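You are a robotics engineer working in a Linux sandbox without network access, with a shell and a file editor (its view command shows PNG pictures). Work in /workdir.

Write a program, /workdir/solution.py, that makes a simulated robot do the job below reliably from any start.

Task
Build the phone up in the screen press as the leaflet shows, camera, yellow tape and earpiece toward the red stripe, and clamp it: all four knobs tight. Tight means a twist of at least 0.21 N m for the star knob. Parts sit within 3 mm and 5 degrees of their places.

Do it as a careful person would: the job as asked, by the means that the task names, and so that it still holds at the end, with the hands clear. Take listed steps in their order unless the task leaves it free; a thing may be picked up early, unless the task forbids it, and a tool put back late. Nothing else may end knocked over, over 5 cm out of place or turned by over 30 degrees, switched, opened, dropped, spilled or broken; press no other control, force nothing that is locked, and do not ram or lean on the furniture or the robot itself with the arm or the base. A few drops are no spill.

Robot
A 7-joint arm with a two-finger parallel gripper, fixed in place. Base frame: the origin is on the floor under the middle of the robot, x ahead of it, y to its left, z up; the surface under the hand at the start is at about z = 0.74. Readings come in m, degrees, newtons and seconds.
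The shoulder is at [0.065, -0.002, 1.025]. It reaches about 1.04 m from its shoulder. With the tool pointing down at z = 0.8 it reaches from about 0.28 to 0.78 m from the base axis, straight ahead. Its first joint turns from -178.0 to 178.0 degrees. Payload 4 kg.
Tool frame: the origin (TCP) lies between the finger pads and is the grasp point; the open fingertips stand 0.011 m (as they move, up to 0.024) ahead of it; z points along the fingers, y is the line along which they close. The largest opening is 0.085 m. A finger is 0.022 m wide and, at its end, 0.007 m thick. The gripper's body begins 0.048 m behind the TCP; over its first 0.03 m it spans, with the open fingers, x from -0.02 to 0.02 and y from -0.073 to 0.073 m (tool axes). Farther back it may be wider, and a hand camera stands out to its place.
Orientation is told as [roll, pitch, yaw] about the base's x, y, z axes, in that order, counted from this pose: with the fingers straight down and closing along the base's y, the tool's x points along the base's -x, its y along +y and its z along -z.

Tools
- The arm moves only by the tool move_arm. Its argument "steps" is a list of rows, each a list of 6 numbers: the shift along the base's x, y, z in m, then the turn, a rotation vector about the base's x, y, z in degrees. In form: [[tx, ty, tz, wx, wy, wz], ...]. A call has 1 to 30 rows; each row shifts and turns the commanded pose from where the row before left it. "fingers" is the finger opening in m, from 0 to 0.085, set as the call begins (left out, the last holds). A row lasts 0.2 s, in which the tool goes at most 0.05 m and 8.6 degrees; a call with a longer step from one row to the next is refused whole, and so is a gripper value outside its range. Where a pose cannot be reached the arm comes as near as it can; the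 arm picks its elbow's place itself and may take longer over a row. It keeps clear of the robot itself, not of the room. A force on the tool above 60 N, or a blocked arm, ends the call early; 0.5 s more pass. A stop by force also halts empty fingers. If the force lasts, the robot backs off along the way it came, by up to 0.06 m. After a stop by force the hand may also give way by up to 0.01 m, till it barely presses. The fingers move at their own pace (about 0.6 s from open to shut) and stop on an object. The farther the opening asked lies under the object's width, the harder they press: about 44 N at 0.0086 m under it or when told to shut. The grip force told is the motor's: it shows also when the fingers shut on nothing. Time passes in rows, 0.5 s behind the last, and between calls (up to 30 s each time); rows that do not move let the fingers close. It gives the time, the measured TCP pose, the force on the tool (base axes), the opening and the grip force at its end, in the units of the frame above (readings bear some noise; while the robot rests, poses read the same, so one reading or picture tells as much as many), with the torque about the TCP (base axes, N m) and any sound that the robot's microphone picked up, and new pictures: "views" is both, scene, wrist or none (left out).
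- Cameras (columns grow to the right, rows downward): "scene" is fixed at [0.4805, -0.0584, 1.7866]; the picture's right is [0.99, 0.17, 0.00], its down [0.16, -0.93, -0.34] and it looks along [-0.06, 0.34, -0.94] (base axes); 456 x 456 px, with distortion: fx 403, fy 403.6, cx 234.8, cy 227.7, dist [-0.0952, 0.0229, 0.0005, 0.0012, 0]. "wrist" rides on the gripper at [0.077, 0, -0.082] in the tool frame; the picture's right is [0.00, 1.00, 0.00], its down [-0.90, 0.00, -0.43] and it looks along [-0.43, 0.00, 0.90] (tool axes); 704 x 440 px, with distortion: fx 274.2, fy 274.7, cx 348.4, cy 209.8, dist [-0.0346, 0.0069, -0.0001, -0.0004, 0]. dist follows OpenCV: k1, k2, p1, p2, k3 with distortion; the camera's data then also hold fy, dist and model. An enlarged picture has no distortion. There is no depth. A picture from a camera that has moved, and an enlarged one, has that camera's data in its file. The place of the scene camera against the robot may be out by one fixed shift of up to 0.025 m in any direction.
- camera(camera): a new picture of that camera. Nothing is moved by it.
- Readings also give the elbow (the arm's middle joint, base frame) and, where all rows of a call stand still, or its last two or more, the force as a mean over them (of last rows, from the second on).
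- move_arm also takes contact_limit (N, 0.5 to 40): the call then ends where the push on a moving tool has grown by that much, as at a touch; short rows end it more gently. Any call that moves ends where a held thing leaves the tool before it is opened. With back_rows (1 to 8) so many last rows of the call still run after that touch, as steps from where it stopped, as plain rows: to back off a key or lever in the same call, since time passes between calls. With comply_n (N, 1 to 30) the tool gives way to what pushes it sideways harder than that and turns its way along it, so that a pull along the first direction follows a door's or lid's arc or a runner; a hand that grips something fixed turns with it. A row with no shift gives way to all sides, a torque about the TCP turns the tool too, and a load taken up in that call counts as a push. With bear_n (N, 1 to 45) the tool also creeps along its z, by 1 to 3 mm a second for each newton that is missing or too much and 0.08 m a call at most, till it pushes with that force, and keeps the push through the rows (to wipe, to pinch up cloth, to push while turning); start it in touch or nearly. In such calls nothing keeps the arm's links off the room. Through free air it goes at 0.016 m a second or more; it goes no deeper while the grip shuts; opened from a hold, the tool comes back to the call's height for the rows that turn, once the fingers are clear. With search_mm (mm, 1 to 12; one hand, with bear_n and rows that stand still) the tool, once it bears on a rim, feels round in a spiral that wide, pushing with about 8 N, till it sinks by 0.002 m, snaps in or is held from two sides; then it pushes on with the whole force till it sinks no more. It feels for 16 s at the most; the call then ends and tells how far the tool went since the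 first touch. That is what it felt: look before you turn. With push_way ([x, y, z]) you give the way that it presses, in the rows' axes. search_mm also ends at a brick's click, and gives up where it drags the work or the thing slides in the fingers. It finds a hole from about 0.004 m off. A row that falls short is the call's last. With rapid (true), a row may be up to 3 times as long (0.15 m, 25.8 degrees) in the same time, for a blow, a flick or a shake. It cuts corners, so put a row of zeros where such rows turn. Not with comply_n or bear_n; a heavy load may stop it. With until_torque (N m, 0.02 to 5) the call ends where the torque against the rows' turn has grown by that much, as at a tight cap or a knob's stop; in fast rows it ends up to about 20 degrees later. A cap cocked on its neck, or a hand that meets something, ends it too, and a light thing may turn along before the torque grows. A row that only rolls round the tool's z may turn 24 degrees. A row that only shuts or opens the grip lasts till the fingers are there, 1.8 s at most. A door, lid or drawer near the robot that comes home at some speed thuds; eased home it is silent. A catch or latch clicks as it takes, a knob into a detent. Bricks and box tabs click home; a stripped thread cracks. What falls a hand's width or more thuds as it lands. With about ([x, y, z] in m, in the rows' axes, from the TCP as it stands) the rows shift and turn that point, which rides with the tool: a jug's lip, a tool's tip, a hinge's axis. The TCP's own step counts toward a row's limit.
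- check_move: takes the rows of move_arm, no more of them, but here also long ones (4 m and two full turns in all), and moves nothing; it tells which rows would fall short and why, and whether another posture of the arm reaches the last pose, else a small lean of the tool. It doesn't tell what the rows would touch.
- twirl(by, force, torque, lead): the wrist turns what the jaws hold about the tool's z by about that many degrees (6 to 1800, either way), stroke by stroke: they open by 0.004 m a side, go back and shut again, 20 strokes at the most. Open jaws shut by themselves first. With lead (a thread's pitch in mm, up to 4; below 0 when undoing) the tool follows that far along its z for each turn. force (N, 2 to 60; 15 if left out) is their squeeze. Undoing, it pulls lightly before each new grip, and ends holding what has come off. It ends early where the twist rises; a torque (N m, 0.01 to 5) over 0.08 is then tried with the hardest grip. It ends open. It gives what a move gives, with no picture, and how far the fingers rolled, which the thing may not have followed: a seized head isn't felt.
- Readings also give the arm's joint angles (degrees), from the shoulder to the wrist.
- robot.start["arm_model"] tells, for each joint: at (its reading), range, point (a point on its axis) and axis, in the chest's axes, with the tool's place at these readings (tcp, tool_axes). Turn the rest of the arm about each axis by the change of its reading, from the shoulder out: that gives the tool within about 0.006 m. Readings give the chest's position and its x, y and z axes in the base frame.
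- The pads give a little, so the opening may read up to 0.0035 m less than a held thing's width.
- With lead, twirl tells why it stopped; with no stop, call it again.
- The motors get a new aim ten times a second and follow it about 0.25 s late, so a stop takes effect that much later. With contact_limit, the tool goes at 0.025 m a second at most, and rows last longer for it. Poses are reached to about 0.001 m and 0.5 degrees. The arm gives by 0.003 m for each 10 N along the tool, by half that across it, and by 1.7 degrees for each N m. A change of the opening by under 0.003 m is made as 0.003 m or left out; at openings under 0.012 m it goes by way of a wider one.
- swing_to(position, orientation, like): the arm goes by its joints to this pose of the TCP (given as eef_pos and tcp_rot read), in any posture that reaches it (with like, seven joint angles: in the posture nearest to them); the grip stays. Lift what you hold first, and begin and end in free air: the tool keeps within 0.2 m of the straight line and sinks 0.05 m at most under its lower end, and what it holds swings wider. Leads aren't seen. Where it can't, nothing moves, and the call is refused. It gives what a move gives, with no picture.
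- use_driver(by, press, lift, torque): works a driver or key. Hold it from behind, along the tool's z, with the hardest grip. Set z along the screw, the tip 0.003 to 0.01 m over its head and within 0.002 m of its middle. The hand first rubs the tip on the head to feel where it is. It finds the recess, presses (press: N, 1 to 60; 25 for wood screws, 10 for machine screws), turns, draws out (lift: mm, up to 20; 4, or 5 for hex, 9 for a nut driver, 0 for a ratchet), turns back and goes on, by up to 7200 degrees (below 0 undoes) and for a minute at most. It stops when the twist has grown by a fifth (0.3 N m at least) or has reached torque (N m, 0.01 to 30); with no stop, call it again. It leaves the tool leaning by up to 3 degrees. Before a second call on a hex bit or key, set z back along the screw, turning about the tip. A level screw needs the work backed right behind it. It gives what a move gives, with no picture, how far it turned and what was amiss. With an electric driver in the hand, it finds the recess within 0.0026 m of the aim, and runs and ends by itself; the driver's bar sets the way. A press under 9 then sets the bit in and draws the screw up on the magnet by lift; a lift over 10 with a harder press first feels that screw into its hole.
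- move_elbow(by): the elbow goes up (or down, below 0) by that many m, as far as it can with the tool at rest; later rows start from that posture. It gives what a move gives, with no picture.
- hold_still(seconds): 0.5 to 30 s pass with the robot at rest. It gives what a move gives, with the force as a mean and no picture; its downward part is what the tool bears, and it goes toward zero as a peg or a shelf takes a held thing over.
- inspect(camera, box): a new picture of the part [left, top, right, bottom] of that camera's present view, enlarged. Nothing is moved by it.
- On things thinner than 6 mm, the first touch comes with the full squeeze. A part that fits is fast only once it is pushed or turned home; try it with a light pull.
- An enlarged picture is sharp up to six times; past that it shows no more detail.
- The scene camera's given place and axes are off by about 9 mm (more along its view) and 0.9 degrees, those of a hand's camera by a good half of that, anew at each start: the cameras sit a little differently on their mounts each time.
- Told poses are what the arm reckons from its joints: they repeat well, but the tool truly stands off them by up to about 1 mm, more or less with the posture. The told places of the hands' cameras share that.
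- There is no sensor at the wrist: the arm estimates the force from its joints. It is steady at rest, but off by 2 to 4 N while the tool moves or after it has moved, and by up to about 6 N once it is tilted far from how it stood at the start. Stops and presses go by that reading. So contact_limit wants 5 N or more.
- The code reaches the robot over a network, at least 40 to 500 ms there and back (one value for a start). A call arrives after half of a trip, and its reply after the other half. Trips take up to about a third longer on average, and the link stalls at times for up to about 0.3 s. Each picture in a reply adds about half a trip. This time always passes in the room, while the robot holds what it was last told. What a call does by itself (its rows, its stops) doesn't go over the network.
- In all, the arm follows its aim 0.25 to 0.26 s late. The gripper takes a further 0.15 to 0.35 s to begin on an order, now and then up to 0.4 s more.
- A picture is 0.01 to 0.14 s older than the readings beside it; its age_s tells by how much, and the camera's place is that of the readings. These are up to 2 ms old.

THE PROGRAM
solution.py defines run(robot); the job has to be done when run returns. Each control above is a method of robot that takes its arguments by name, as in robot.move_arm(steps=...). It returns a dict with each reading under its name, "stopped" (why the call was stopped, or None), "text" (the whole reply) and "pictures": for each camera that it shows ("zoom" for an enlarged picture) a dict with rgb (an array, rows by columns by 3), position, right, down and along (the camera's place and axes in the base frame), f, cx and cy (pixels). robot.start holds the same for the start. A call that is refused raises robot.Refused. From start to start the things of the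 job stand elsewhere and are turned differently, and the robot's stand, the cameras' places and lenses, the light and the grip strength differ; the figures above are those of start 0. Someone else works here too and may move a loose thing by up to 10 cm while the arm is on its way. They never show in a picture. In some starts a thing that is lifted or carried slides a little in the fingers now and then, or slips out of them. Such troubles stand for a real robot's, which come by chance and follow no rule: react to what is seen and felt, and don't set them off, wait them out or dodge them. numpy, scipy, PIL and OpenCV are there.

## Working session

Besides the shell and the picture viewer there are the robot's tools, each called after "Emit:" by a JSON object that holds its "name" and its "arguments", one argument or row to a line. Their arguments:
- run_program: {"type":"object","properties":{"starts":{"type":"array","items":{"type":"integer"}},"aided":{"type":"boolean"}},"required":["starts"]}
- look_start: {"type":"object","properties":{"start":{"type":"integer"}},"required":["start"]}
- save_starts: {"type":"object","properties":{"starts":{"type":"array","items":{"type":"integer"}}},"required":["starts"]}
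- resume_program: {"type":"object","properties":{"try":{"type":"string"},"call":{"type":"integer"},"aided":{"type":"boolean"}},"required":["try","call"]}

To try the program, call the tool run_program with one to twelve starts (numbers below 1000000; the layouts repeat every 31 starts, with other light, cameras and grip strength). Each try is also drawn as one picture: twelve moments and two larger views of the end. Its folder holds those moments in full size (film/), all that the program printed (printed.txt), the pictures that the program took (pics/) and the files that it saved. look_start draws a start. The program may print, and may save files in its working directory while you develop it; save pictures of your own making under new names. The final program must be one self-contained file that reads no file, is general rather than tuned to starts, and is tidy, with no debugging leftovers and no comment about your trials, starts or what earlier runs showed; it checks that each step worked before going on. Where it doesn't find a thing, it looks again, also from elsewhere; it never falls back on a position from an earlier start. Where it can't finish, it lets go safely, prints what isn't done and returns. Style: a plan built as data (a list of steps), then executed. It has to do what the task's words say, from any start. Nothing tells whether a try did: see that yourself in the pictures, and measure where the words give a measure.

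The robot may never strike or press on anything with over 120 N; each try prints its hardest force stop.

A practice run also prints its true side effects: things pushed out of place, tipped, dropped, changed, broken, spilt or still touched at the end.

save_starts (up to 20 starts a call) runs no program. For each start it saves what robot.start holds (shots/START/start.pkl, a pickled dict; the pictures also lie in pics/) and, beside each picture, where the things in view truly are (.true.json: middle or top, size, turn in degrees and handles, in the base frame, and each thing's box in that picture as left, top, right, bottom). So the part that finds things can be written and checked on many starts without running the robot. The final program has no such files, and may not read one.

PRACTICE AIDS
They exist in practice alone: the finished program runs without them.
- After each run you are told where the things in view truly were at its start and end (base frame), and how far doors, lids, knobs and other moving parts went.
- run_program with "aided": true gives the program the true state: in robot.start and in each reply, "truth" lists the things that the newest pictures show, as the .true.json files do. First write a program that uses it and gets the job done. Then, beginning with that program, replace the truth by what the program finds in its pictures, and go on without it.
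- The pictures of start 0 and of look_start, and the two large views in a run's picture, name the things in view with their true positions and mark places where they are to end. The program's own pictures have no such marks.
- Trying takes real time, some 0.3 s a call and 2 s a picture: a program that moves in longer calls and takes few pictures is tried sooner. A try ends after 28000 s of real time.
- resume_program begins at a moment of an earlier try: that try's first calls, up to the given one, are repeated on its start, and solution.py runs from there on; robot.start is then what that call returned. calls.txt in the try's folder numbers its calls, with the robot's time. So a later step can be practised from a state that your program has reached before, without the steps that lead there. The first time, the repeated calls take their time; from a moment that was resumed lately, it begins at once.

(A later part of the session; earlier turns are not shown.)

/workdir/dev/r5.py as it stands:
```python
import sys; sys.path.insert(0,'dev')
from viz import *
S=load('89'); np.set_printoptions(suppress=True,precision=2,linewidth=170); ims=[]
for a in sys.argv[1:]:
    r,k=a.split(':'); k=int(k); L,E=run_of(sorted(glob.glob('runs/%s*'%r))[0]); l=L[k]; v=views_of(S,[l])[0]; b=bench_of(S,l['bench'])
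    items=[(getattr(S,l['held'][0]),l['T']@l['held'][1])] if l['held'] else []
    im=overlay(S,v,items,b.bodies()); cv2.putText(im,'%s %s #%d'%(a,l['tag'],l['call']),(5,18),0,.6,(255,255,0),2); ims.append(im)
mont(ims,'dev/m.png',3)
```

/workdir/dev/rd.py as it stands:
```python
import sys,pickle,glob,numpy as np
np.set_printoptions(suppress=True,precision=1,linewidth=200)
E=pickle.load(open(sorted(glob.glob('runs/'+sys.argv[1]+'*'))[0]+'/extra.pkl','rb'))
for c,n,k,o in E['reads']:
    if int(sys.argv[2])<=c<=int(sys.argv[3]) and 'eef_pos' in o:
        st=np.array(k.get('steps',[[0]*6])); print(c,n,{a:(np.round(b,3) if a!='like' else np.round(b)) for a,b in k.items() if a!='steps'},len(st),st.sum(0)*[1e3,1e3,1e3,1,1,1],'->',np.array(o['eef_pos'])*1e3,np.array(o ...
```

```bash
cd /workdir; grep -v '^$' runs/077_start1112/printed.txt | cut -c1-220 | head -30; /usr/bin/env python3 dev/rd.py 077_start1112 150 260 | cut -c1-260
```

```text
 calibrate #51 p16 [539.3 169.8 758.3] yaw -89.8 tilt 0.0
done: survey
 examine_small #64 p23 STOP True [389.7  59.7 749.3] yaw -76.2 tilt 42.7
 choose #64 p23 w30+6 23>20 seat
 regard #75 p25 0.72 [-0.34 -0.05 -0.14 -0.07 -0.03  0.16]
 pick #77 p25 op 29.5 grip 17
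 regard #82 p26 0.76 [-0.18 -0.12  0.07 -0.    0.01  0.04]
 sight #83 p27 0.98 [ 0.09 -0.29 -0.06] [ 0. -0. -0.]
 settle #84 p27 0.10
 regard #85 p28 0.71 [ 0.06 -0.08 -0.02 -0.01 -0.02 -0.02]
 sight #86 p29 0.94 [-0.06 -0.18 -0.03] [ 0. -0. -0.]
 lower #92 p29 short 0.6 lag [0.31 0.39 2.59] F [-1.1, -0.8, 3.8]
 regard #94 p30 0.71 [ 0.1   0.07 -0.04 -0.01  0.01 -0.01]
 let_go #94 [-65.6  32.8   0.5] yaw -90.0 tilt 0.0 F [-1.0, -0.8, 3.8]
 sight #99 p31 0.97 [ 0.33 -0.16 -0.03] [ 0. -0. -0.]
 sight #105 p33 0.97 [-0.2   0.61 -0.01] [ 0.  -0.  -0.1]
 measure #106 p34 0.81 high 0.3 [-0.07 -0.14 -0.17] [1.3 1.  0.5]
 inspect #106 p34 True
 examine_small #115 p39 STOP True [424.2 238.9 749.8] yaw 154.6 tilt 0.0
 choose #115 p39 w21+12 0>0 seat
 regard #126 p41 0.93 [ 0.2  -0.35  0.   -0.01 -0.04 -0.11]
 pick #128 p41 op 20.8 grip 30
 regard #133 p42 0.81 [-0.01 -0.15  0.   -0.01 -0.03  0.05]
 sight #134 p43 0.98 [ 0.09 -0.56 -0.02] [ 0.  0. -0.]
 settle #135 p43 0.19
 regard #136 p44 0.87 [-0.04 -0.01  0.   -0.01 -0.03  0.08]
 sight #137 p45 0.99 [ 0.41 -0.5  -0.02] [ 0.  0. -0.]
 lower #145 p45 short 0.2 lag [0.1  0.   3.22] F [-1.3, -1.3, 6.2]
 regard #146 p46 0.93 [-0.15  0.01  0.   -0.01  0.01  0.24]
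 let_go #146 [65.9 32.2  0.1] yaw 179.8 tilt 0.2 F [-1.3, -1.3, 6.2]
150 hold_still {'seconds': np.float64(0.6)} 1 [0. 0. 0. 0. 0. 0.] -> [568.2 103.4 822.5] [  0.1  -0.3 -89.8] [0.4, 0.4, -1.2] None 
153 swing_to {'position': array([0.6, 0.1, 0.9]), 'orientation': array([  0. ,   0. , 132.1]), 'like': array([ 12.,  37.,   0.,  86.,  -0.,  57., -60.])} 1 [0. 0. 0. 0. 0. 0.] -> [567.5 105.5 876.5] [  0.    0.  132.3] [0.5, -0.9, -0.6] None [ 12.8  37.4   2. 
154 swing_to {'position': array([0.6, 0.1, 0.8]), 'orientation': array([  0. ,   0. , 132.1]), 'like': array([ 12.,  40.,   0.,  88.,  -0.,  52., -60.])} 1 [0. 0. 0. 0. 0. 0.] -> [567.3 105.3 846. ] [  0.    0.  132.2] [-0.4, 1.0, -0.2] None [ 11.5  39.9  -0.2
155 move_arm {'fingers': np.float64(0.085)} 2 [0. 0. 0. 0. 0. 0.] -> [567.2 105.3 846.1] [  0.    0.  132.3] [-0.2, 0.9, -0.2] None 
156 move_arm {} 1 [0. 0. 0. 0. 0. 0.] -> [567.2 105.3 846.1] [  0.    0.  132.3] [-0.2, 1.0, -0.4] None 
157 hold_still {'seconds': np.float64(0.6)} 1 [0. 0. 0. 0. 0. 0.] -> [567.2 105.3 846.1] [  0.    0.  132.3] [-0.3, 0.9, -0.3] None 
160 swing_to {'position': array([0.4, 0. , 0.8]), 'orientation': array([  0. ,   0. , 102.5]), 'like': array([  4.,  24.,   0., 127.,  -0.,  29., -81.])} 1 [0. 0. 0. 0. 0. 0.] -> [383.5  19.9 826. ] [ -0.2   0.  102.6] [0.3, 0.9, 1.2] None [  4.1  23.7   1.1 1
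161 hold_still {'seconds': np.float64(0.6)} 1 [0. 0. 0. 0. 0. 0.] -> [383.6  19.9 826. ] [ -0.1   0.  102.6] [0.3, 1.1, 1.1] None 
163 swing_to {'position': array([ 0.4, -0.2,  0.8]), 'orientation': array([-0. ,  0. , 52.1]), 'like': array([ -27.,   27.,    0.,  123.,   -0.,   30., -101.])} 1 [0. 0. 0. 0. 0. 0.] -> [ 371.7 -157.3  820.6] [ 0.  -0.1 52.1] [0.5, 1.0, -0.2] None [ -27.6   26
164 hold_still {'seconds': np.float64(0.6)} 1 [0. 0. 0. 0. 0. 0.] -> [ 371.8 -156.9  820.8] [ 0.   0.  52.3] [0.5, 0.9, -0.1] None 
167 swing_to {'position': array([ 0.4, -0.2,  0.8]), 'orientation': array([   0. ,   -0. , -167.9]), 'like': array([-29.,  27.,   0., 123.,  -0.,  30.,  41.])} 1 [0. 0. 0. 0. 0. 0.] -> [ 365.8 -167.8  820.5] [   0.     0.  -167.8] [-0.5, 0.9, 0.8] None [-30.2 
168 hold_still {'seconds': np.float64(0.6)} 1 [0. 0. 0. 0. 0. 0.] -> [ 365.8 -167.7  820.5] [   0.     0.  -167.8] [-0.7, 1.0, 0.9] None 
170 move_arm {'fingers': np.float64(0.033)} 2 [0. 0. 0. 0. 0. 0.] -> [ 365.8 -167.7  820.5] [   0.     0.  -167.8] [-0.5, 0.9, 0.7] None 
171 move_arm {} 1 [0. 0. 0. 0. 0. 0.] -> [ 365.8 -167.7  820.5] [   0.     0.  -167.8] [-0.4, 1.0, 0.7] None 
172 swing_to {'position': array([ 0.4, -0.2,  0.8]), 'orientation': array([-0. ,  0. , 22.3]), 'like': array([ -27.,   29.,    0.,  122.,    0.,   30., -130.])} 1 [0. 0. 0. 0. 0. 0.] -> [ 376.6 -164.3  811.6] [ 0.  -0.1 22.4] [-0.4, 0.6, -0.2] None [ -27.9   2
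173 hold_still {'seconds': np.float64(0.6)} 1 [0. 0. 0. 0. 0. 0.] -> [ 376.6 -164.3  811.6] [ 0.  -0.1 22.4] [-0.2, 0.5, -0.2] None 
175 move_arm {'contact_limit': np.int64(10)} 4 [  0.3  -0.1 -25.    0.    0.    0.8] -> [ 377.1 -164.5  786.5] [ 0.   0.  22.9] [0.4, 0.7, -0.5] None 
176 move_arm {'contact_limit': np.int64(8)} 6 [ -0.  -0. -10.   0.  -0.  -0.] -> [ 377.3 -164.8  776.3] [ 0.   0.  22.9] [-0.3, 1.7, 0.5] None 
177 move_arm {'fingers': np.float64(0.012)} 2 [0. 0. 0. 0. 0. 0.] -> [ 377.3 -164.8  776.3] [ 0.  -0.1 22.9] [-0.5, 1.5, 0.7] None 
178 move_arm {} 1 [0. 0. 0. 0. 0. 0.] -> [ 377.3 -164.8  776.3] [ 0.  -0.1 22.9] [-0.5, 1.5, 0.4] None 
179 hold_still {'seconds': np.float64(0.6)} 1 [0. 0. 0. 0. 0. 0.] -> [ 377.3 -164.8  776.3] [ 0.  -0.1 22.9] [-0.3, 1.7, 0.4] None 
181 move_arm {'contact_limit': np.int64(20)} 5 [ 0.  0. 12.  0.  0.  0.] -> [ 377.4 -164.9  787.9] [ 0.  -0.1 22.9] [0.4, 0.5, 0.3] None 
182 move_arm {} 3 [ 0.  0. 18.  0.  0.  0.] -> [ 377.  -164.1  806.4] [ 0.  0. 23.] [0.6, 1.1, -0.4] None 
183 swing_to {'position': array([ 0.4, -0.2,  0.9]), 'orientation': array([ 0.,  0., 23.]), 'like': array([ -27.,   21.,    0.,  118.,   -0.,   40., -129.])} 1 [0. 0. 0. 0. 0. 0.] -> [ 376.3 -164.2  866.7] [ 0.   0.  22.9] [-0.1, 0.3, 0.2] None [ -28.    21.4 
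184 swing_to {'position': array([0.5, 0.2, 0.9]), 'orientation': array([ 0. , -0.1, 90.1]), 'like': array([  28.,   37.,    0.,   88.,   -0.,   55., -117.])} 1 [0. 0. 0. 0. 0. 0.] -> [510.9 237.3 872.5] [ 0.  -0.1 89.9] [0.5, 0.2, -0.8] None [  26.9   36.8   -
185 swing_to {'position': array([0.5, 0.2, 0.8]), 'orientation': array([ 0. , -0.1, 90.1]), 'like': array([  28.,   42.,    0.,   92.,   -0.,   46., -117.])} 1 [0. 0. 0. 0. 0. 0.] -> [511.1 237.1 811.8] [ 0.  -0.1 90.4] [-0.1, 0.5, 0.5] None [  27.9   42.     
186 hold_still {'seconds': np.float64(0.6)} 1 [0. 0. 0. 0. 0. 0.] -> [511.1 237.  812.1] [ 0.  -0.1 90.3] [0.1, 0.5, 0.3] None 
189 move_arm {} 7 [  0.3   0.5 -14.6  -0.   -0.   -0.1] -> [511.4 237.8 797.9] [ 0.  -0.1 90. ] [-0.1, 0.0, 0.3] None 
192 move_arm {} 3 [ 0.   0.  -2.5  0.   0.   0. ] -> [511.6 237.6 795.4] [ 0.  -0.1 90. ] [0.4, -0.1, -0.3] None 
193 move_arm {} 3 [ 0.   0.  -2.5  0.   0.   0. ] -> [511.9 237.8 793. ] [ 0.  -0.1 89.9] [0.6, -0.8, 0.3] None 
194 move_arm {} 3 [ 0.   0.  -2.5  0.   0.   0. ] -> [511.8 237.6 790.6] [ 0.  -0.1 90. ] [0.1, -0.4, 0.1] None 
195 move_arm {} 3 [ 0.   0.  -2.5  0.   0.   0. ] -> [511.8 237.7 788. ] [ 0.  -0.1 90. ] [-0.1, 0.6, -0.1] None 
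196 move_arm {} 3 [ 0.   0.  -2.5  0.   0.   0. ] -> [511.8 237.6 785.9] [ 0.  -0.1 90. ] [0.2, 0.0, 0.2] None 
197 move_arm {} 3 [ 0.   0.  -2.5  0.   0.   0. ] -> [511.8 237.8 785.1] [ 0.  0. 90.] [-1.0, -0.7, 4.6] None 
198 move_arm {} 2 [ 0.3  0.3 -1.   0.   0.   0. ] -> [511.8 237.8 785. ] [ 0.  0. 90.] [-1.5, -1.0, 6.4] None 
199 hold_still {'seconds': np.float64(0.6)} 1 [0. 0. 0. 0. 0. 0.] -> [511.8 237.8 785. ] [ 0.  0. 90.] [-1.5, -0.9, 6.3] None 
201 move_arm {'fingers': np.float64(0.027)} 2 [0. 0. 0. 0. 0. 0.] -> [511.8 237.7 785.1] [ 0.  -0.1 89.9] [0.2, -0.2, 0.4] None 
202 move_arm {} 1 [0. 0. 0. 0. 0. 0.] -> [511.8 237.8 785.1] [ 0.  -0.1 89.9] [0.0, -0.2, 0.5] None 
203 move_arm {} 7 [ 0.  0. 40.  0.  0.  0.] -> [512.2 238.1 822.7] [ 0.  -0.1 89.9] [-0.1, 0.4, -1.0] None 
204 hold_still {'seconds': np.float64(0.6)} 1 [0. 0. 0. 0. 0. 0.] -> [512.  238.  822.3] [ 0.  -0.1 89.9] [-0.1, 0.3, -0.9] None 
207 swing_to {'position': array([0.5, 0.2, 0.9]), 'orientation': array([ 0. , -0.1, 89.9]), 'like': array([  28.,   38.,    0.,   89.,   -0.,   52., -118.])} 1 [0. 0. 0. 0. 0. 0.] -> [511.6 237.8 852.3] [ 0.  -0.1 89.9] [-1.3, 0.9, 1.1] None [  28.6   38.4    
208 swing_to {'position': array([0.5, 0.2, 0.8]), 'orientation': array([   0. ,   -0. , -132.9]), 'like': array([27., 39.,  0., 90., -0., 51., 20.])} 1 [0. 0. 0. 0. 0. 0.] -> [516.  230.9 846.5] [  -0.1   -0.2 -133.1] [0.3, 0.5, 0.7] None [25.7 39.3 -1.7 89.1 
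209 move_arm {'fingers': np.float64(0.085)} 2 [0. 0. 0. 0. 0. 0.] -> [515.9 230.9 846.4] [  -0.2   -0.2 -133.1] [0.3, 0.5, 0.5] None 
210 move_arm {} 1 [0. 0. 0. 0. 0. 0.] -> [515.9 230.9 846.4] [  -0.2   -0.2 -133.1] [0.1, 0.5, 0.6] None 
211 hold_still {'seconds': np.float64(0.6)} 1 [0. 0. 0. 0. 0. 0.] -> [515.9 230.9 846.4] [  -0.2   -0.2 -133.1] [0.2, 0.5, 0.5] None 
214 swing_to {'position': array([0.6, 0.2, 1. ]), 'orientation': array([ -0.,  -0., -72.]), 'like': array([18., 30.,  0., 68., -0., 83., 90.])} 1 [0. 0. 0. 0. 0. 0.] -> [ 555.1  160.8 1040.7] [  0.2  -0.1 -72.3] [-0.5, 0.7, -1.2] None [17.4 29.6 -1.  67.8  0.6
215 hold_still {'seconds': np.float64(0.6)} 1 [0. 0. 0. 0. 0. 0.] -> [ 555.   160.9 1040.3] [  0.1  -0.1 -72.3] [-0.4, 0.7, -1.1] None 
217 swing_to {'position': array([0.5, 0.3, 1. ]), 'orientation': array([ -0.,  -0., -54.]), 'like': array([36., 30.,  0., 68., -0., 83., 90.])} 1 [0. 0. 0. 0. 0. 0.] -> [ 480.7  306.5 1040.6] [  0.   -0.1 -54. ] [1.2, 0.1, 0.1] None [34.6 29.8 -2.5 67.6  1.4 8
218 hold_still {'seconds': np.float64(0.6)} 1 [0. 0. 0. 0. 0. 0.] -> [ 481.   306.1 1040.8] [  0.1  -0.1 -54. ] [1.3, 0.0, 0.3] None 
220 swing_to {'position': array([0.4, 0.4, 1. ]), 'orientation': array([ -0.,   0., -36.]), 'like': array([54., 30.,  0., 68., -0., 83., 90.])} 1 [0. 0. 0. 0. 0. 0.] -> [ 366.7  420.7 1041.1] [  0.   -0.1 -36. ] [1.0, 0.7, 0.0] None [52.6 29.8 -2.3 67.4  1.3 8
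221 hold_still {'seconds': np.float64(0.6)} 1 [0. 0. 0. 0. 0. 0.] -> [ 366.7  420.7 1040.7] [  0.   -0.1 -36. ] [0.9, 0.7, 0.0] None 
223 swing_to {'position': array([0.2, 0.5, 1. ]), 'orientation': array([ -0.,   0., -18.]), 'like': array([72., 30.,  0., 68., -0., 83., 90.])} 1 [0. 0. 0. 0. 0. 0.] -> [ 221.3  495.  1040.7] [ -0.1  -0.1 -18.3] [0.8, 0.1, -0.3] None [71.3 29.9 -1.1 67.4  0.7 
224 hold_still {'seconds': np.float64(0.6)} 1 [0. 0. 0. 0. 0. 0.] -> [ 221.7  494.9 1040.6] [ -0.1  -0.1 -17.8] [1.1, 0.1, -0.5] None 
226 swing_to {'position': array([0.1, 0.5, 1. ]), 'orientation': array([-0.,  0., -0.]), 'like': array([90., 30.,  0., 68., -0., 83., 90.])} 1 [0. 0. 0. 0. 0. 0.] -> [  60.6  519.5 1040. ] [-0.2 -0.1 -0.1] [0.4, 0.4, -1.4] None [90.  29.7  0.3 67.7 -0.1 82.7 9
227 hold_still {'seconds': np.float64(0.6)} 1 [0. 0. 0. 0. 0. 0.] -> [  61.1  519.7 1040.3] [-0.1  0.  -0.2] [0.5, 0.5, -1.4] None 
229 swing_to {'position': array([0.6, 0. , 1. ]), 'orientation': array([ -0.,  -0., -90.]), 'like': array([ 0., 30.,  0., 68., -0., 83., 90.])} 1 [0. 0. 0. 0. 0. 0.] -> [ 580.4    0.4 1040.9] [  0.1   0.2 -90.1] [-0.2, 0.5, 0.2] None [-0.1 29.6  0.1 67.8 -0.2 
230 hold_still {'seconds': np.float64(0.6)} 1 [0. 0. 0. 0. 0. 0.] -> [ 580.4    0.3 1040.9] [  0.1   0.2 -90.1] [-0.2, 0.5, 0.3] None 
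232 swing_to {'position': array([ 0.6, -0.2,  1. ]), 'orientation': array([  -0.,   -0., -108.]), 'like': array([-18.,  30.,   0.,  68.,  -0.,  83.,  90.])} 1 [0. 0. 0. 0. 0. 0.] -> [ 554.9 -160.9 1040.3] [   0.     0.2 -107.9] [1.2, 1.4, 0.6] None [-18.5  29.
233 hold_still {'seconds': np.float64(0.6)} 1 [0. 0. 0. 0. 0. 0.] -> [ 555.1 -160.4 1040.4] [   0.     0.1 -107.9] [1.3, 1.6, 0.6] None 
235 swing_to {'position': array([ 0.5, -0.3,  1. ]), 'orientation': array([  -0.,   -0., -126.]), 'like': array([-36.,  30.,   0.,  68.,  -0.,  83.,  90.])} 1 [0. 0. 0. 0. 0. 0.] -> [ 481.2 -305.3 1040.3] [  -0.1    0.1 -126. ] [0.4, 0.2, -0.7] None [-35.1  29
236 hold_still {'seconds': np.float64(0.6)} 1 [0. 0. 0. 0. 0. 0.] -> [ 481.4 -304.9 1040.3] [  -0.1    0.  -126. ] [0.5, 0.2, -0.6] None 
238 swing_to {'position': array([ 0.4, -0.4,  1. ]), 'orientation': array([   0.,   -0., -144.]), 'like': array([-54.,  30.,   0.,  68.,  -0.,  83.,  90.])} 1 [0. 0. 0. 0. 0. 0.] -> [ 366.1 -420.3 1039.9] [  -0.1    0.  -143.9] [1.6, 1.6, 0.3] None [-53.8  29.
239 hold_still {'seconds': np.float64(0.6)} 1 [0. 0. 0. 0. 0. 0.] -> [ 366.2 -420.2 1040. ] [  -0.1   -0.1 -143.8] [1.5, 1.7, 0.1] None 
241 swing_to {'position': array([0.8, 0.4, 0.9]), 'orientation': array([  13.5,   32.6, -128.8]), 'like': array([28., 59.,  0., 37.,  1., 48., 19.])} 1 [0. 0. 0. 0. 0. 0.] -> [810.9 402.7 949.1] [  13.4   32.5 -129. ] [0.9, 0.1, -1.1] None [28.  59.6 -1.4 36.7
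242 swing_to {'position': array([0.8, 0.4, 0.9]), 'orientation': array([  13.5,   32.6, -128.8]), 'like': array([28., 60.,  0., 41.,  1., 44., 18.])} 1 [0. 0. 0. 0. 0. 0.] -> [810.8 402.2 921.3] [  13.7   32.6 -128.9] [0.4, 0.5, 2.1] None [28.1 60.3 -1.2 40.5 
243 hold_still {'seconds': np.float64(0.6)} 1 [0. 0. 0. 0. 0. 0.] -> [811.6 401.9 920.4] [  13.7   32.6 -128.9] [0.4, 0.7, 2.5] None 
245 swing_to {'position': array([0.8, 0.4, 1. ]), 'orientation': array([  13.7,   32.6, -128.9]), 'like': array([29., 59.,  0., 33.,  1., 53., 18.])} 1 [0. 0. 0. 0. 0. 0.] -> [811.8 401.9 981.6] [  13.4   32.5 -129. ] [1.1, -0.5, 0.3] None [27.9 59.2 -1.5 31.7
246 swing_to {'position': array([ 0.8, -0.1,  1. ]), 'orientation': array([-17.5,   9.9, 114.4]), 'like': array([ -8.,  60.,   0.,  22.,  -1.,  77., -56.])} 1 [0. 0. 0. 0. 0. 0.] -> [ 837.4 -100.7  982.8] [-17.4   9.9 114.1] [1.1, 0.3, 0.2] None [ -7.4  60.7  
247 swing_to {'position': array([ 0.8, -0.1,  0.9]), 'orientation': array([-17.5,   9.9, 114.4]), 'like': array([ -8.,  60.,   0.,  34.,  -1.,  66., -56.])} 1 [0. 0. 0. 0. 0. 0.] -> [ 837.5 -100.1  922.5] [-17.4   9.9 114.2] [0.9, 0.7, 0.9] None [ -7.1  60.   
248 hold_still {'seconds': np.float64(0.6)} 1 [0. 0. 0. 0. 0. 0.] -> [ 837.6 -100.1  922.4] [-17.4   9.9 114.2] [1.0, 0.8, 1.0] None 
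250 swing_to {'position': array([0.7, 0. , 1. ]), 'orientation': array([ -0.,  -0., -90.]), 'like': array([  0.,  52.,   0.,  25.,  -0., 102.,  90.])} 1 [0. 0. 0. 0. 0. 0.] -> [ 700.7    0.1 1040.7] [  0.    0.  -90.1] [0.9, 0.6, -0.1] None [ -0.8  52.7  -3.4 
251 hold_still {'seconds': np.float64(0.6)} 1 [0. 0. 0. 0. 0. 0.] -> [ 700.7    0.1 1040.8] [  0.    0.  -90.1] [0.8, 0.5, 0.0] None 
253 swing_to {'position': array([0.7, 0.2, 1. ]), 'orientation': array([ -0.,  -0., -72.]), 'like': array([ 18.,  52.,   0.,  25.,  -0., 102.,  90.])} 1 [0. 0. 0. 0. 0. 0.] -> [ 669.2  198.5 1040.5] [  0.    0.  -72.2] [0.5, -0.4, 1.1] None [ 17.4  52.6  -2.5 
254 hold_still {'seconds': np.float64(0.6)} 1 [0. 0. 0. 0. 0. 0.] -> [ 669.2  198.1 1040. ] [  0.   -0.1 -72.2] [0.1, -0.3, 0.0] None 
256 swing_to {'position': array([0.6, 0.4, 1. ]), 'orientation': array([ -0.,  -0., -54.]), 'like': array([ 36.,  52.,   0.,  25.,  -0., 102.,  90.])} 1 [0. 0. 0. 0. 0. 0.] -> [ 578.   376.7 1040. ] [ -0.1  -0.1 -54.2] [1.2, 1.0, -0.2] None [ 35.6  52.7  -1.9 
257 hold_still {'seconds': np.float64(0.6)} 1 [0. 0. 0. 0. 0. 0.] -> [ 578.3  376.2 1040.2] [ -0.1  -0.1 -54.3] [0.9, 1.3, -0.4] None 
259 swing_to {'position': array([0.4, 0.5, 1. ]), 'orientation': array([ -0.,   0., -36.]), 'like': array([ 54.,  52.,   0.,  25.,  -0., 102.,  90.])} 1 [0. 0. 0. 0. 0. 0.] -> [ 436.9  517.9 1040.3] [ -0.1  -0.3 -35.9] [0.2, 0.0, 0.3] None [ 53.8  52.7  -1.   
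260 hold_still {'seconds': np.float64(0.6)} 1 [0. 0. 0. 0. 0. 0.] -> [ 437.   517.8 1040.3] [ -0.1  -0.2 -36. ] [0.5, -0.2, 0.1] None 
```

View /workdir/runs/077_start1112/film.png

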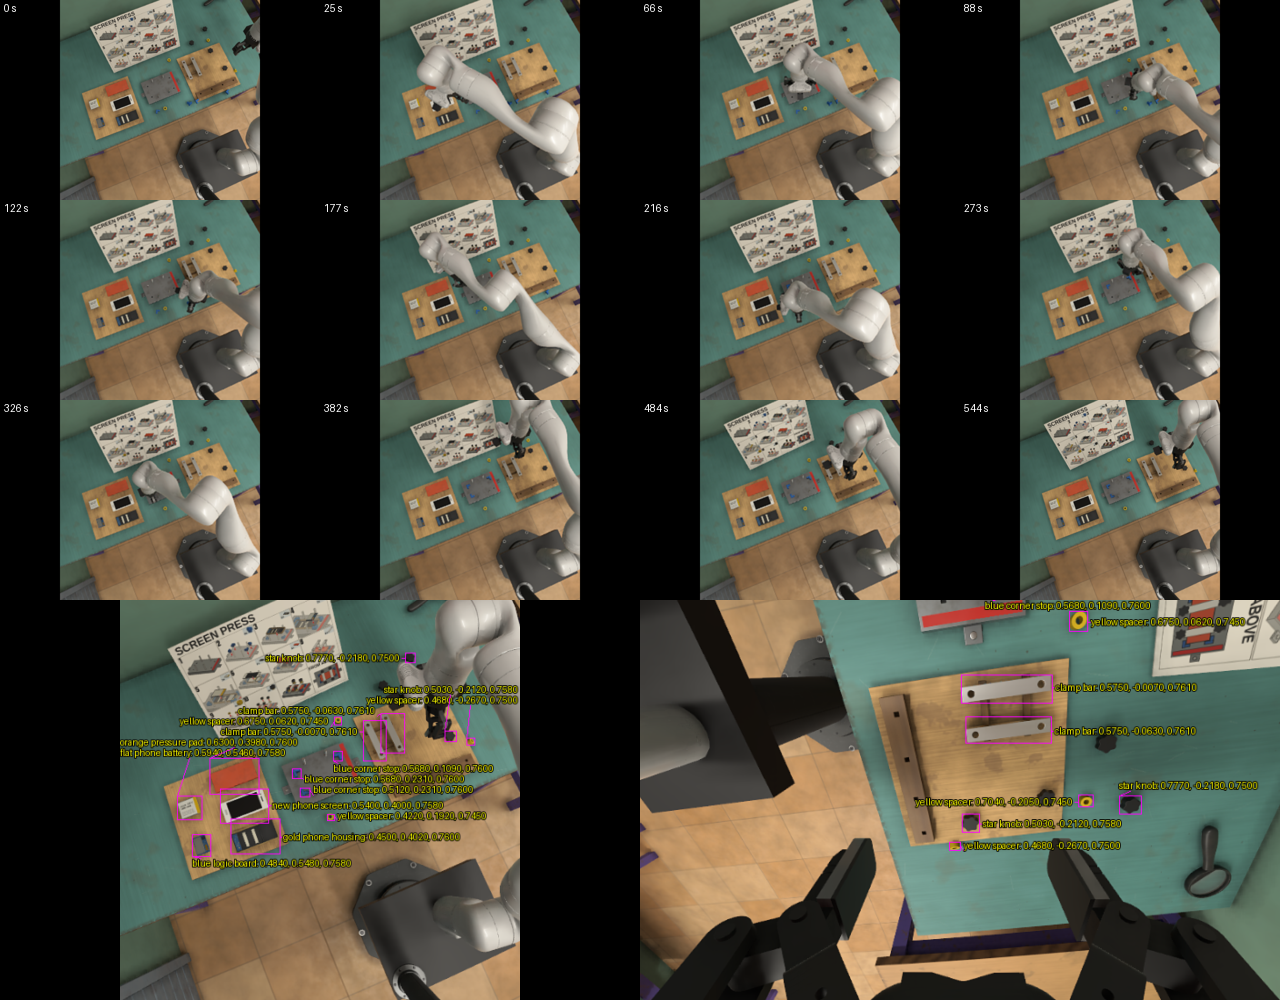

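```bash
cd /workdir; python3 dev/r5.py 077_start1112:20 077_start1112:21 077_start1112:22 077_start1112:23 077_start1112:24 077_start1112:25 077_start1112:26 077_start1112:51 077_start1112:52; python3 dev/rd.py 077_start1112 50 84 | cut -c1-230
```

```text
50 hold_still {'seconds': np.float64(0.6)} 1 [0. 0. 0. 0. 0. 0.] -> [595.3 152.5 905.3] [  8.4  -4.9 138.5] [-0.9, 0.9, -0.8] None 
52 swing_to {'position': array([0.4, 0.1, 0.8]), 'orientation': array([ 0. ,  0. , 89.7]), 'like': array([  11.,   26.,    0.,  124.,   -0.,   30., -101.])} 1 [0. 0. 0. 0. 0. 0.] -> [395.1  64.1 820.3] [-0.1 -0.1 89.6] [0.4, 1.0, 
53 hold_still {'seconds': np.float64(0.6)} 1 [0. 0. 0. 0. 0. 0.] -> [395.3  64.  820. ] [ 0.  -0.1 89.6] [0.2, 0.9, 0.0] None 
57 swing_to {'position': array([0.4, 0.1, 0.8]), 'orientation': array([   0. ,   -0. , -130.3]), 'like': array([  9.,  26.,   0., 124.,  -0.,  30.,  41.])} 1 [0. 0. 0. 0. 0. 0.] -> [396.3  51.9 820.3] [   0.1   -0.1 -130.6] [-1.2,
58 hold_still {'seconds': np.float64(0.6)} 1 [0. 0. 0. 0. 0. 0.] -> [396.3  51.9 820.2] [   0.1   -0.1 -130.6] [-1.2, 0.6, -1.1] None 
61 swing_to {'position': array([0.4, 0.1, 0.8]), 'orientation': array([ -0. ,   0. , -30.3]), 'like': array([  9.,  27.,   0., 123.,  -0.,  30., 140.])} 1 [0. 0. 0. 0. 0. 0.] -> [404.6  57.9 820.1] [  0.2  -0.1 -30.5] [0.6, 0.3, 0
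62 hold_still {'seconds': np.float64(0.6)} 1 [0. 0. 0. 0. 0. 0.] -> [404.6  57.8 820.1] [  0.2  -0.1 -30.5] [0.4, 0.4, 0.2] None 
65 move_arm {'fingers': np.float64(0.036)} 2 [0. 0. 0. 0. 0. 0.] -> [404.6  57.8 820.1] [  0.2  -0.1 -30.5] [0.7, 0.4, 0.1] None 
66 move_arm {} 1 [0. 0. 0. 0. 0. 0.] -> [404.6  57.8 820.1] [  0.2  -0.2 -30.5] [0.6, 0.3, 0.2] None 
67 swing_to {'position': array([0.4, 0. , 0.8]), 'orientation': array([ -0. ,  22.7, -22.5]), 'like': array([  0.,  42.,   0., 100., -10.,  59., 164.])} 1 [0. 0. 0. 0. 0. 0.] -> [424.2  45.7 800.8] [ -0.1  22.8 -22.5] [-1.1, 1.4, 
68 hold_still {'seconds': np.float64(0.6)} 1 [0. 0. 0. 0. 0. 0.] -> [424.1  45.7 800.9] [ -0.1  22.8 -22.5] [-1.1, 1.6, -1.7] None 
70 move_arm {'contact_limit': np.int64(10)} 4 [ -8.6   3.6 -23.1  -0.   -0.    0.4] -> [414.8  49.8 776.7] [ -0.1  22.8 -22. ] [-0.4, 1.6, 0.6] None 
71 move_arm {'contact_limit': np.int64(8)} 6 [-3.6  1.5 -9.2 -0.   0.  -0. ] -> [411.5  51.3 768.4] [ -0.1  22.8 -22. ] [-0.4, 1.3, 0.7] None 
72 move_arm {'fingers': np.float64(0.026)} 2 [0. 0. 0. 0. 0. 0.] -> [411.6  51.3 768.6] [ -0.1  22.8 -22. ] [-0.4, 1.2, 0.6] None 
73 move_arm {} 1 [0. 0. 0. 0. 0. 0.] -> [411.6  51.3 768.6] [ -0.1  22.8 -22. ] [-0.6, 1.1, 0.6] None 
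74 hold_still {'seconds': np.float64(0.6)} 1 [0. 0. 0. 0. 0. 0.] -> [411.6  51.3 768.6] [ -0.1  22.8 -22. ] [-0.5, 1.1, 0.5] None 
76 move_arm {'contact_limit': np.int64(20)} 5 [ 0.  0. 12.  0.  0.  0.] -> [411.9  51.5 780.6] [ -0.1  22.8 -22. ] [0.1, 1.6, -1.3] None 
77 move_arm {} 3 [ 0.  0. 18.  0.  0.  0.] -> [411.6  51.1 798.4] [ -0.1  22.8 -22. ] [0.0, 1.9, -0.9] None 
78 swing_to {'position': array([0.4, 0.1, 0.9]), 'orientation': array([ -0.1,  22.8, -22. ]), 'like': array([  1.,  35.,   0., 100.,  -9.,  66., 163.])} 1 [0. 0. 0. 0. 0. 0.] -> [411.6  51.  859.4] [ -0.2  22.8 -22. ] [-0.5, 0.8, 
79 swing_to {'position': array([0.6, 0.2, 0.9]), 'orientation': array([  -0.1,  -19.9, -134.7]), 'like': array([28., 58.,  0., 47.,  6., 94., 17.])} 1 [0. 0. 0. 0. 0. 0.] -> [569.6 233.6 875.3] [   0.   -19.9 -134.5] [-0.2, 0.8, -
80 swing_to {'position': array([0.6, 0.2, 0.8]), 'orientation': array([  -0.1,  -19.9, -134.7]), 'like': array([28., 61.,  0., 51.,  6., 87., 16.])} 1 [0. 0. 0. 0. 0. 0.] -> [569.8 233.5 815. ] [   0.   -19.9 -134.5] [-0.7, 0.3, -
81 hold_still {'seconds': np.float64(0.6)} 1 [0. 0. 0. 0. 0. 0.] -> [569.8 233.4 815.3] [   0.   -19.9 -134.5] [-0.8, 0.4, -0.3] None 
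84 move_arm {} 7 [ -0.   -0.1 -14.6  -0.    0.   -0. ] -> [569.7 233.3 800.8] [  -0.1  -19.9 -134.7] [-0.4, 0.2, -0.3] None 
```

View /workdir/dev/m.png

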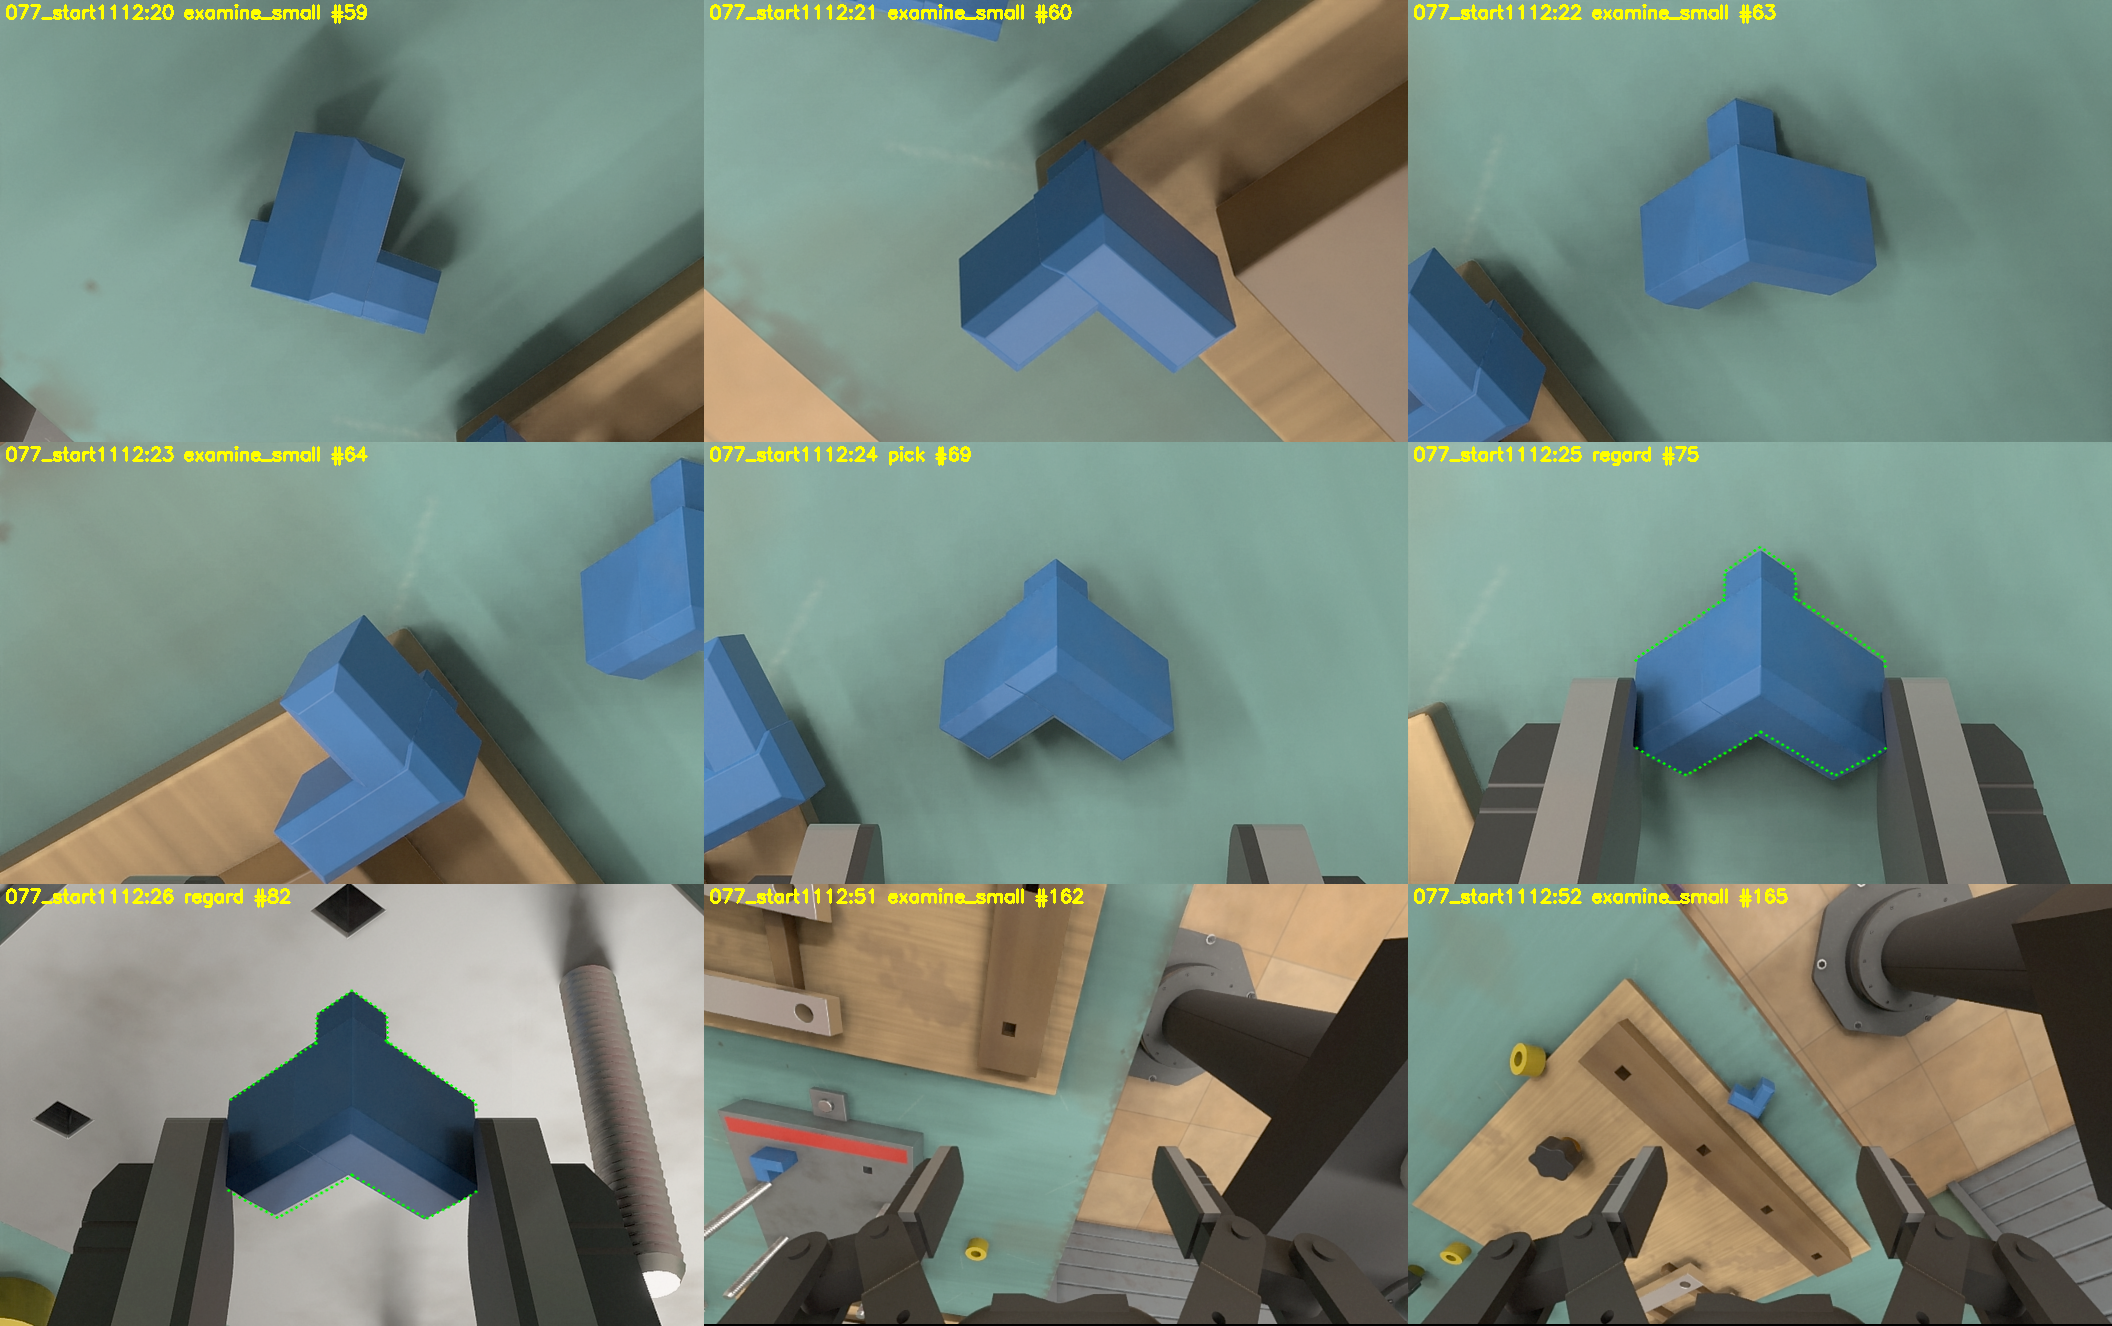

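```bash
cd /workdir; cat src/40_hand.py; cat src/58_plan.py; cat dev/off.py
```

```text
# ---------------------------------------------------------------- the hand, and what is in its way

DOWN = np.diag([-1.0, 1.0, -1.0])


def fingertip(opening):
    """How far the fingertips stand ahead of the TCP; they move on an arc as they shut."""
    return np.sqrt(0.0575 ** 2 - (opening / 2 - 0.0057) ** 2) - 0.033


@lru_cache(maxsize=None)
def _hand_solids(opening):
    face, tip = opening / 2, fingertip(opening * MM) / MM
    solids = []
    for side in (-1, 1):
        pad = [(face, tip), (face + 7.5, tip), (face + 7.5, tip - 38), (face, tip - 38)]
        links = [(face, tip - 36), (face + 12, tip - 36), (face + 33, tip - 43), (face + 35, tip - 51),
                 (72, -68), (72, -92), (min(face, 20), -92)]
        for outline, half in ((pad, 11), (links, 19)):
            solids.append(Solid(np.array([(x, side * y, z) for y, z in outline for x in (-half, half)]) * MM))
    return solids + [block(-20, 20, -40, 40, -92, -48)]


def hand_solids(opening):
    """Finger, links, finger, links and palm, in the tool's frame."""
    return _hand_solids(round(opening / MM * 2) / 2)


WRIST = [Solid(circle(0, 0, 30, -62, 12), circle(0, 0, 44, -80, 12), circle(0, 0, 46, -320, 12)),
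         block(40, 104, -26, 26, -118, -68), block(-72, -30, -24, 24, -125, -72),
         block(30, 90, -50, 50, -175, -135)]


def skin(solid, pitch):
    """Points all over a solid's surface."""
    points = []
    for corners in solid.points[ConvexHull(solid.points).simplices]:
        n = int(np.ceil(np.linalg.norm(corners - np.roll(corners, 1, 0), axis=1).max() / pitch))
        shares = np.array([(i, j, n - i - j) for i in range(n + 1) for j in range(n + 1 - i)]) / n
        points.append(shares @ corners)
    points = np.vstack([solid.points] + points)
    keep = np.unique(np.round(points / pitch), axis=0, return_index=True)[1]
    return np.vstack([solid.points, points[keep]])


@lru_cache(maxsize=None)
def _hand_skin(opening):
    pitches = [3 * MM, 7 * MM, 3 * MM, 7 * MM, 9 * MM]
    return np.vstack([skin(s, p) for s, p in zip(_hand_solids(opening), pitches)]
                     + [skin(s, 14 * MM) for s in WRIST])


def hand_skin(opening):
    return _hand_skin(round(opening / MM))


@lru_cache(maxsize=None)
def part_skin(shape):
    return np.vstack([skin(solid, 3 * MM) for solid in shape.solids])


@dataclass
class Box:
    """An obstacle: a box about a pose, its upright edges rounded by `radius`."""
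    T: np.ndarray
    half: np.ndarray
    radius: float = 0.0

    def distance(self, points):
        over = np.abs((points - self.T[:3, 3]) @ self.T[:3, :3]) - self.half
        a, b = over[:, 0] + self.radius, over[:, 1] + self.radius
        side = np.hypot(np.maximum(a, 0), np.maximum(b, 0)) + np.minimum(np.maximum(a, b), 0) - self.radius
        up = over[:, 2]
        return np.hypot(np.maximum(side, 0), np.maximum(up, 0)) + np.minimum(np.maximum(side, up), 0)


def boxes(solids, T):
    """Obstacles for solids at a pose."""
    result = []
    for solid in solids:
        low, high = solid.points.min(0), solid.points.max(0)
        half = (high - low) / 2
        widest = np.linalg.norm(solid.points[:, :2] - (low + high)[:2] / 2, axis=1).max()
        radius = half[:2].min() if widest < 1.05 * half[:2].max() and half[:2].min() > 0.8 * widest else 0.0
        result.append(Box(T @ pose(p=(low + high) / 2), half, radius))
    return result


def clearance(points, obstacles, enough=0.02):
    """The least distance from the points to the obstacles, up to `enough`."""
    low, high, least = points.min(0), points.max(0), enough
    for box in obstacles:
        span = np.abs(box.T[:3, :3]) @ box.half + max(least, 0)
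        a, b = box.T[:3, 3] - span, box.T[:3, 3] + span
        if (a < high).all() and (b > low).all():
            near = points[points[:, 2] < b[2]]
            least = min(least, box.distance(near).min())
    return least


# ---------------------------------------------------------------- the job

ANY_YAW, LEAD = tuple(range(0, 360, 30)), 1.25


@dataclass(eq=False)
class Surveying:
    """The press, the other fixtures and the parts are found."""
    name: str
    tries: int


@dataclass(eq=False)
class Fitting:
    """A step of the leaflet: parts of one shape, and their seats on the press.

    `entry`: how high (mm) over its seat a part first meets anything.
    `margin`: how far (mm) beside its seat it still finds its way in.
    `thread`: how much (mm) of that way it is screwed.
    `push`: the force (N) that takes it down.
    `yaws`: the turns about z that leave it the same.
    `lean`: how far the hand may lean while it sets the part in.
    `guide`: the thing whose edges show where the seat is.
    """
    name: str
    shape: Shape
    seats: list
    entry: float
    margin: float = 1.4
    thread: float = 0.0
    push: float = 6.0
    yaws: tuple = (0,)
    lean: float = 16.0
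    guide: Shape = PRESS

    def nearest(self, goal, T):
        """A seat, turned as near to pose T as leaves the part the same."""
        way = (inv(goal) @ T)[:3, 0]
        yaws = [heading(way)] if self.yaws is ANY_YAW else self.yaws
        return goal @ flat(0, 0, 0, max(yaws, key=lambda yaw: turn(Z, yaw)[:, 0] @ way))

    def holds(self, goal, T):
        """Whether a part at pose T sits in a seat."""
        off = (apply(T, self.shape.points) - apply(self.nearest(goal, T), self.shape.points)) / MM
        return np.hypot(*off.T[:2]).max() < 3 and off[:, 2].max() < 2.2 + 0.6 * self.thread


@dataclass(eq=False)
class Clamping:
    """The knobs are turned crosswise, round by round, till all hold against the round's torque (N m).

    Within `gap` mm of its spacer a knob gets only `turn` degrees a round, so that the bars stay level.
    The later rounds ask for less, since the pads of a weak hand slip on a knob that is well tight.
    """
    name: str
    knobs: Fitting
    gap: float
    turn: float
    torques: tuple


def seat(x, y, z, yaw=0):
    return flat(x * MM, y * MM, z * MM, yaw)


KNOBS = Fitting('star knobs', KNOB, [seat(x, y, 40.1) for x, y in STUDS], 7.4, thread=6.4, push=4, yaws=ANY_YAW, lean=1)
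PLAN = [
    Surveying('survey', tries=3),
    Fitting('corner stops', STOP, [seat(x, y, 0, 90 * k) for k, (x, y) in enumerate(HOLES)], 9.5, push=10, lean=23),
    Fitting('housing', HOUSING, [seat(0, 0, 0)], 13.5),
    Fitting('logic board', BOARD, [seat(39.6, 0, 2.2)], 5.8, margin=0.8, guide=HOUSING),
    Fitting('battery', BATTERY, [seat(-12.95, 0, 2.2)], 5.8, margin=0.8, guide=HOUSING),
    Fitting('screen', SCREEN, [seat(0, 0, 8)], 5.5),
    Fitting('pressure pad', PAD, [seat(0, 0, 11.3)], 2.2, yaws=(0, 180)),
    Fitting('clamp bars', BAR, [seat(x, 0, 20.1) for x in (-32, 32)], 27.4, yaws=(0, 180)),
    Fitting('spacers', SPACER, [seat(x, y, 30.1) for x, y in STUDS], 17.4, yaws=ANY_YAW, lean=23),
    KNOBS,
    Clamping('clamp', KNOBS, gap=0.65, turn=70, torques=(0.4,) * 4 + (0.31,) * 3 + (0.26,) * 10)]


import sys,time; sys.path.insert(0,'/workdir/dev')
from viz import *
S=load('89'); np.set_printoptions(suppress=True,precision=1,linewidth=170)
nm=lambda sh:[n for n in dir(S) if getattr(S,n) is sh][0]
def get(r): return run_of(sorted(glob.glob('/workdir/runs/%s*'%r))[0])
class Rob:
    def __init__(s,start): s.start=start
def worker(L,E,k):
    w=S.Worker(Rob(E['start'])); b=bench_of(S,L[k]['bench']); b.shoulder=w.bench.shoulder; b.spots=E['bench']['spots']; w.bench=b
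    a=w.arm; a.mount,a.offset,a.camera=E['mount'],E['offset'],E['camera']
    return w
def at_call(w,E,c):
    o=[r for r in E['reads'] if r[0]<=c and 'tcp_rot' in r[3]][-1][3]; w.arm.note(dict(o,stopped=None)); w.arm.aim=w.arm.T
def show(T): return '%s yaw %.1f tilt %.1f'%(np.round(T[:3,3]*1000,1),S.heading(T[:3,0]),S.angle(T[:3,2],S.Z))
def step_of(sh): return [s for s in S.PLAN if getattr(s,'shape',None) is sh][0]
```

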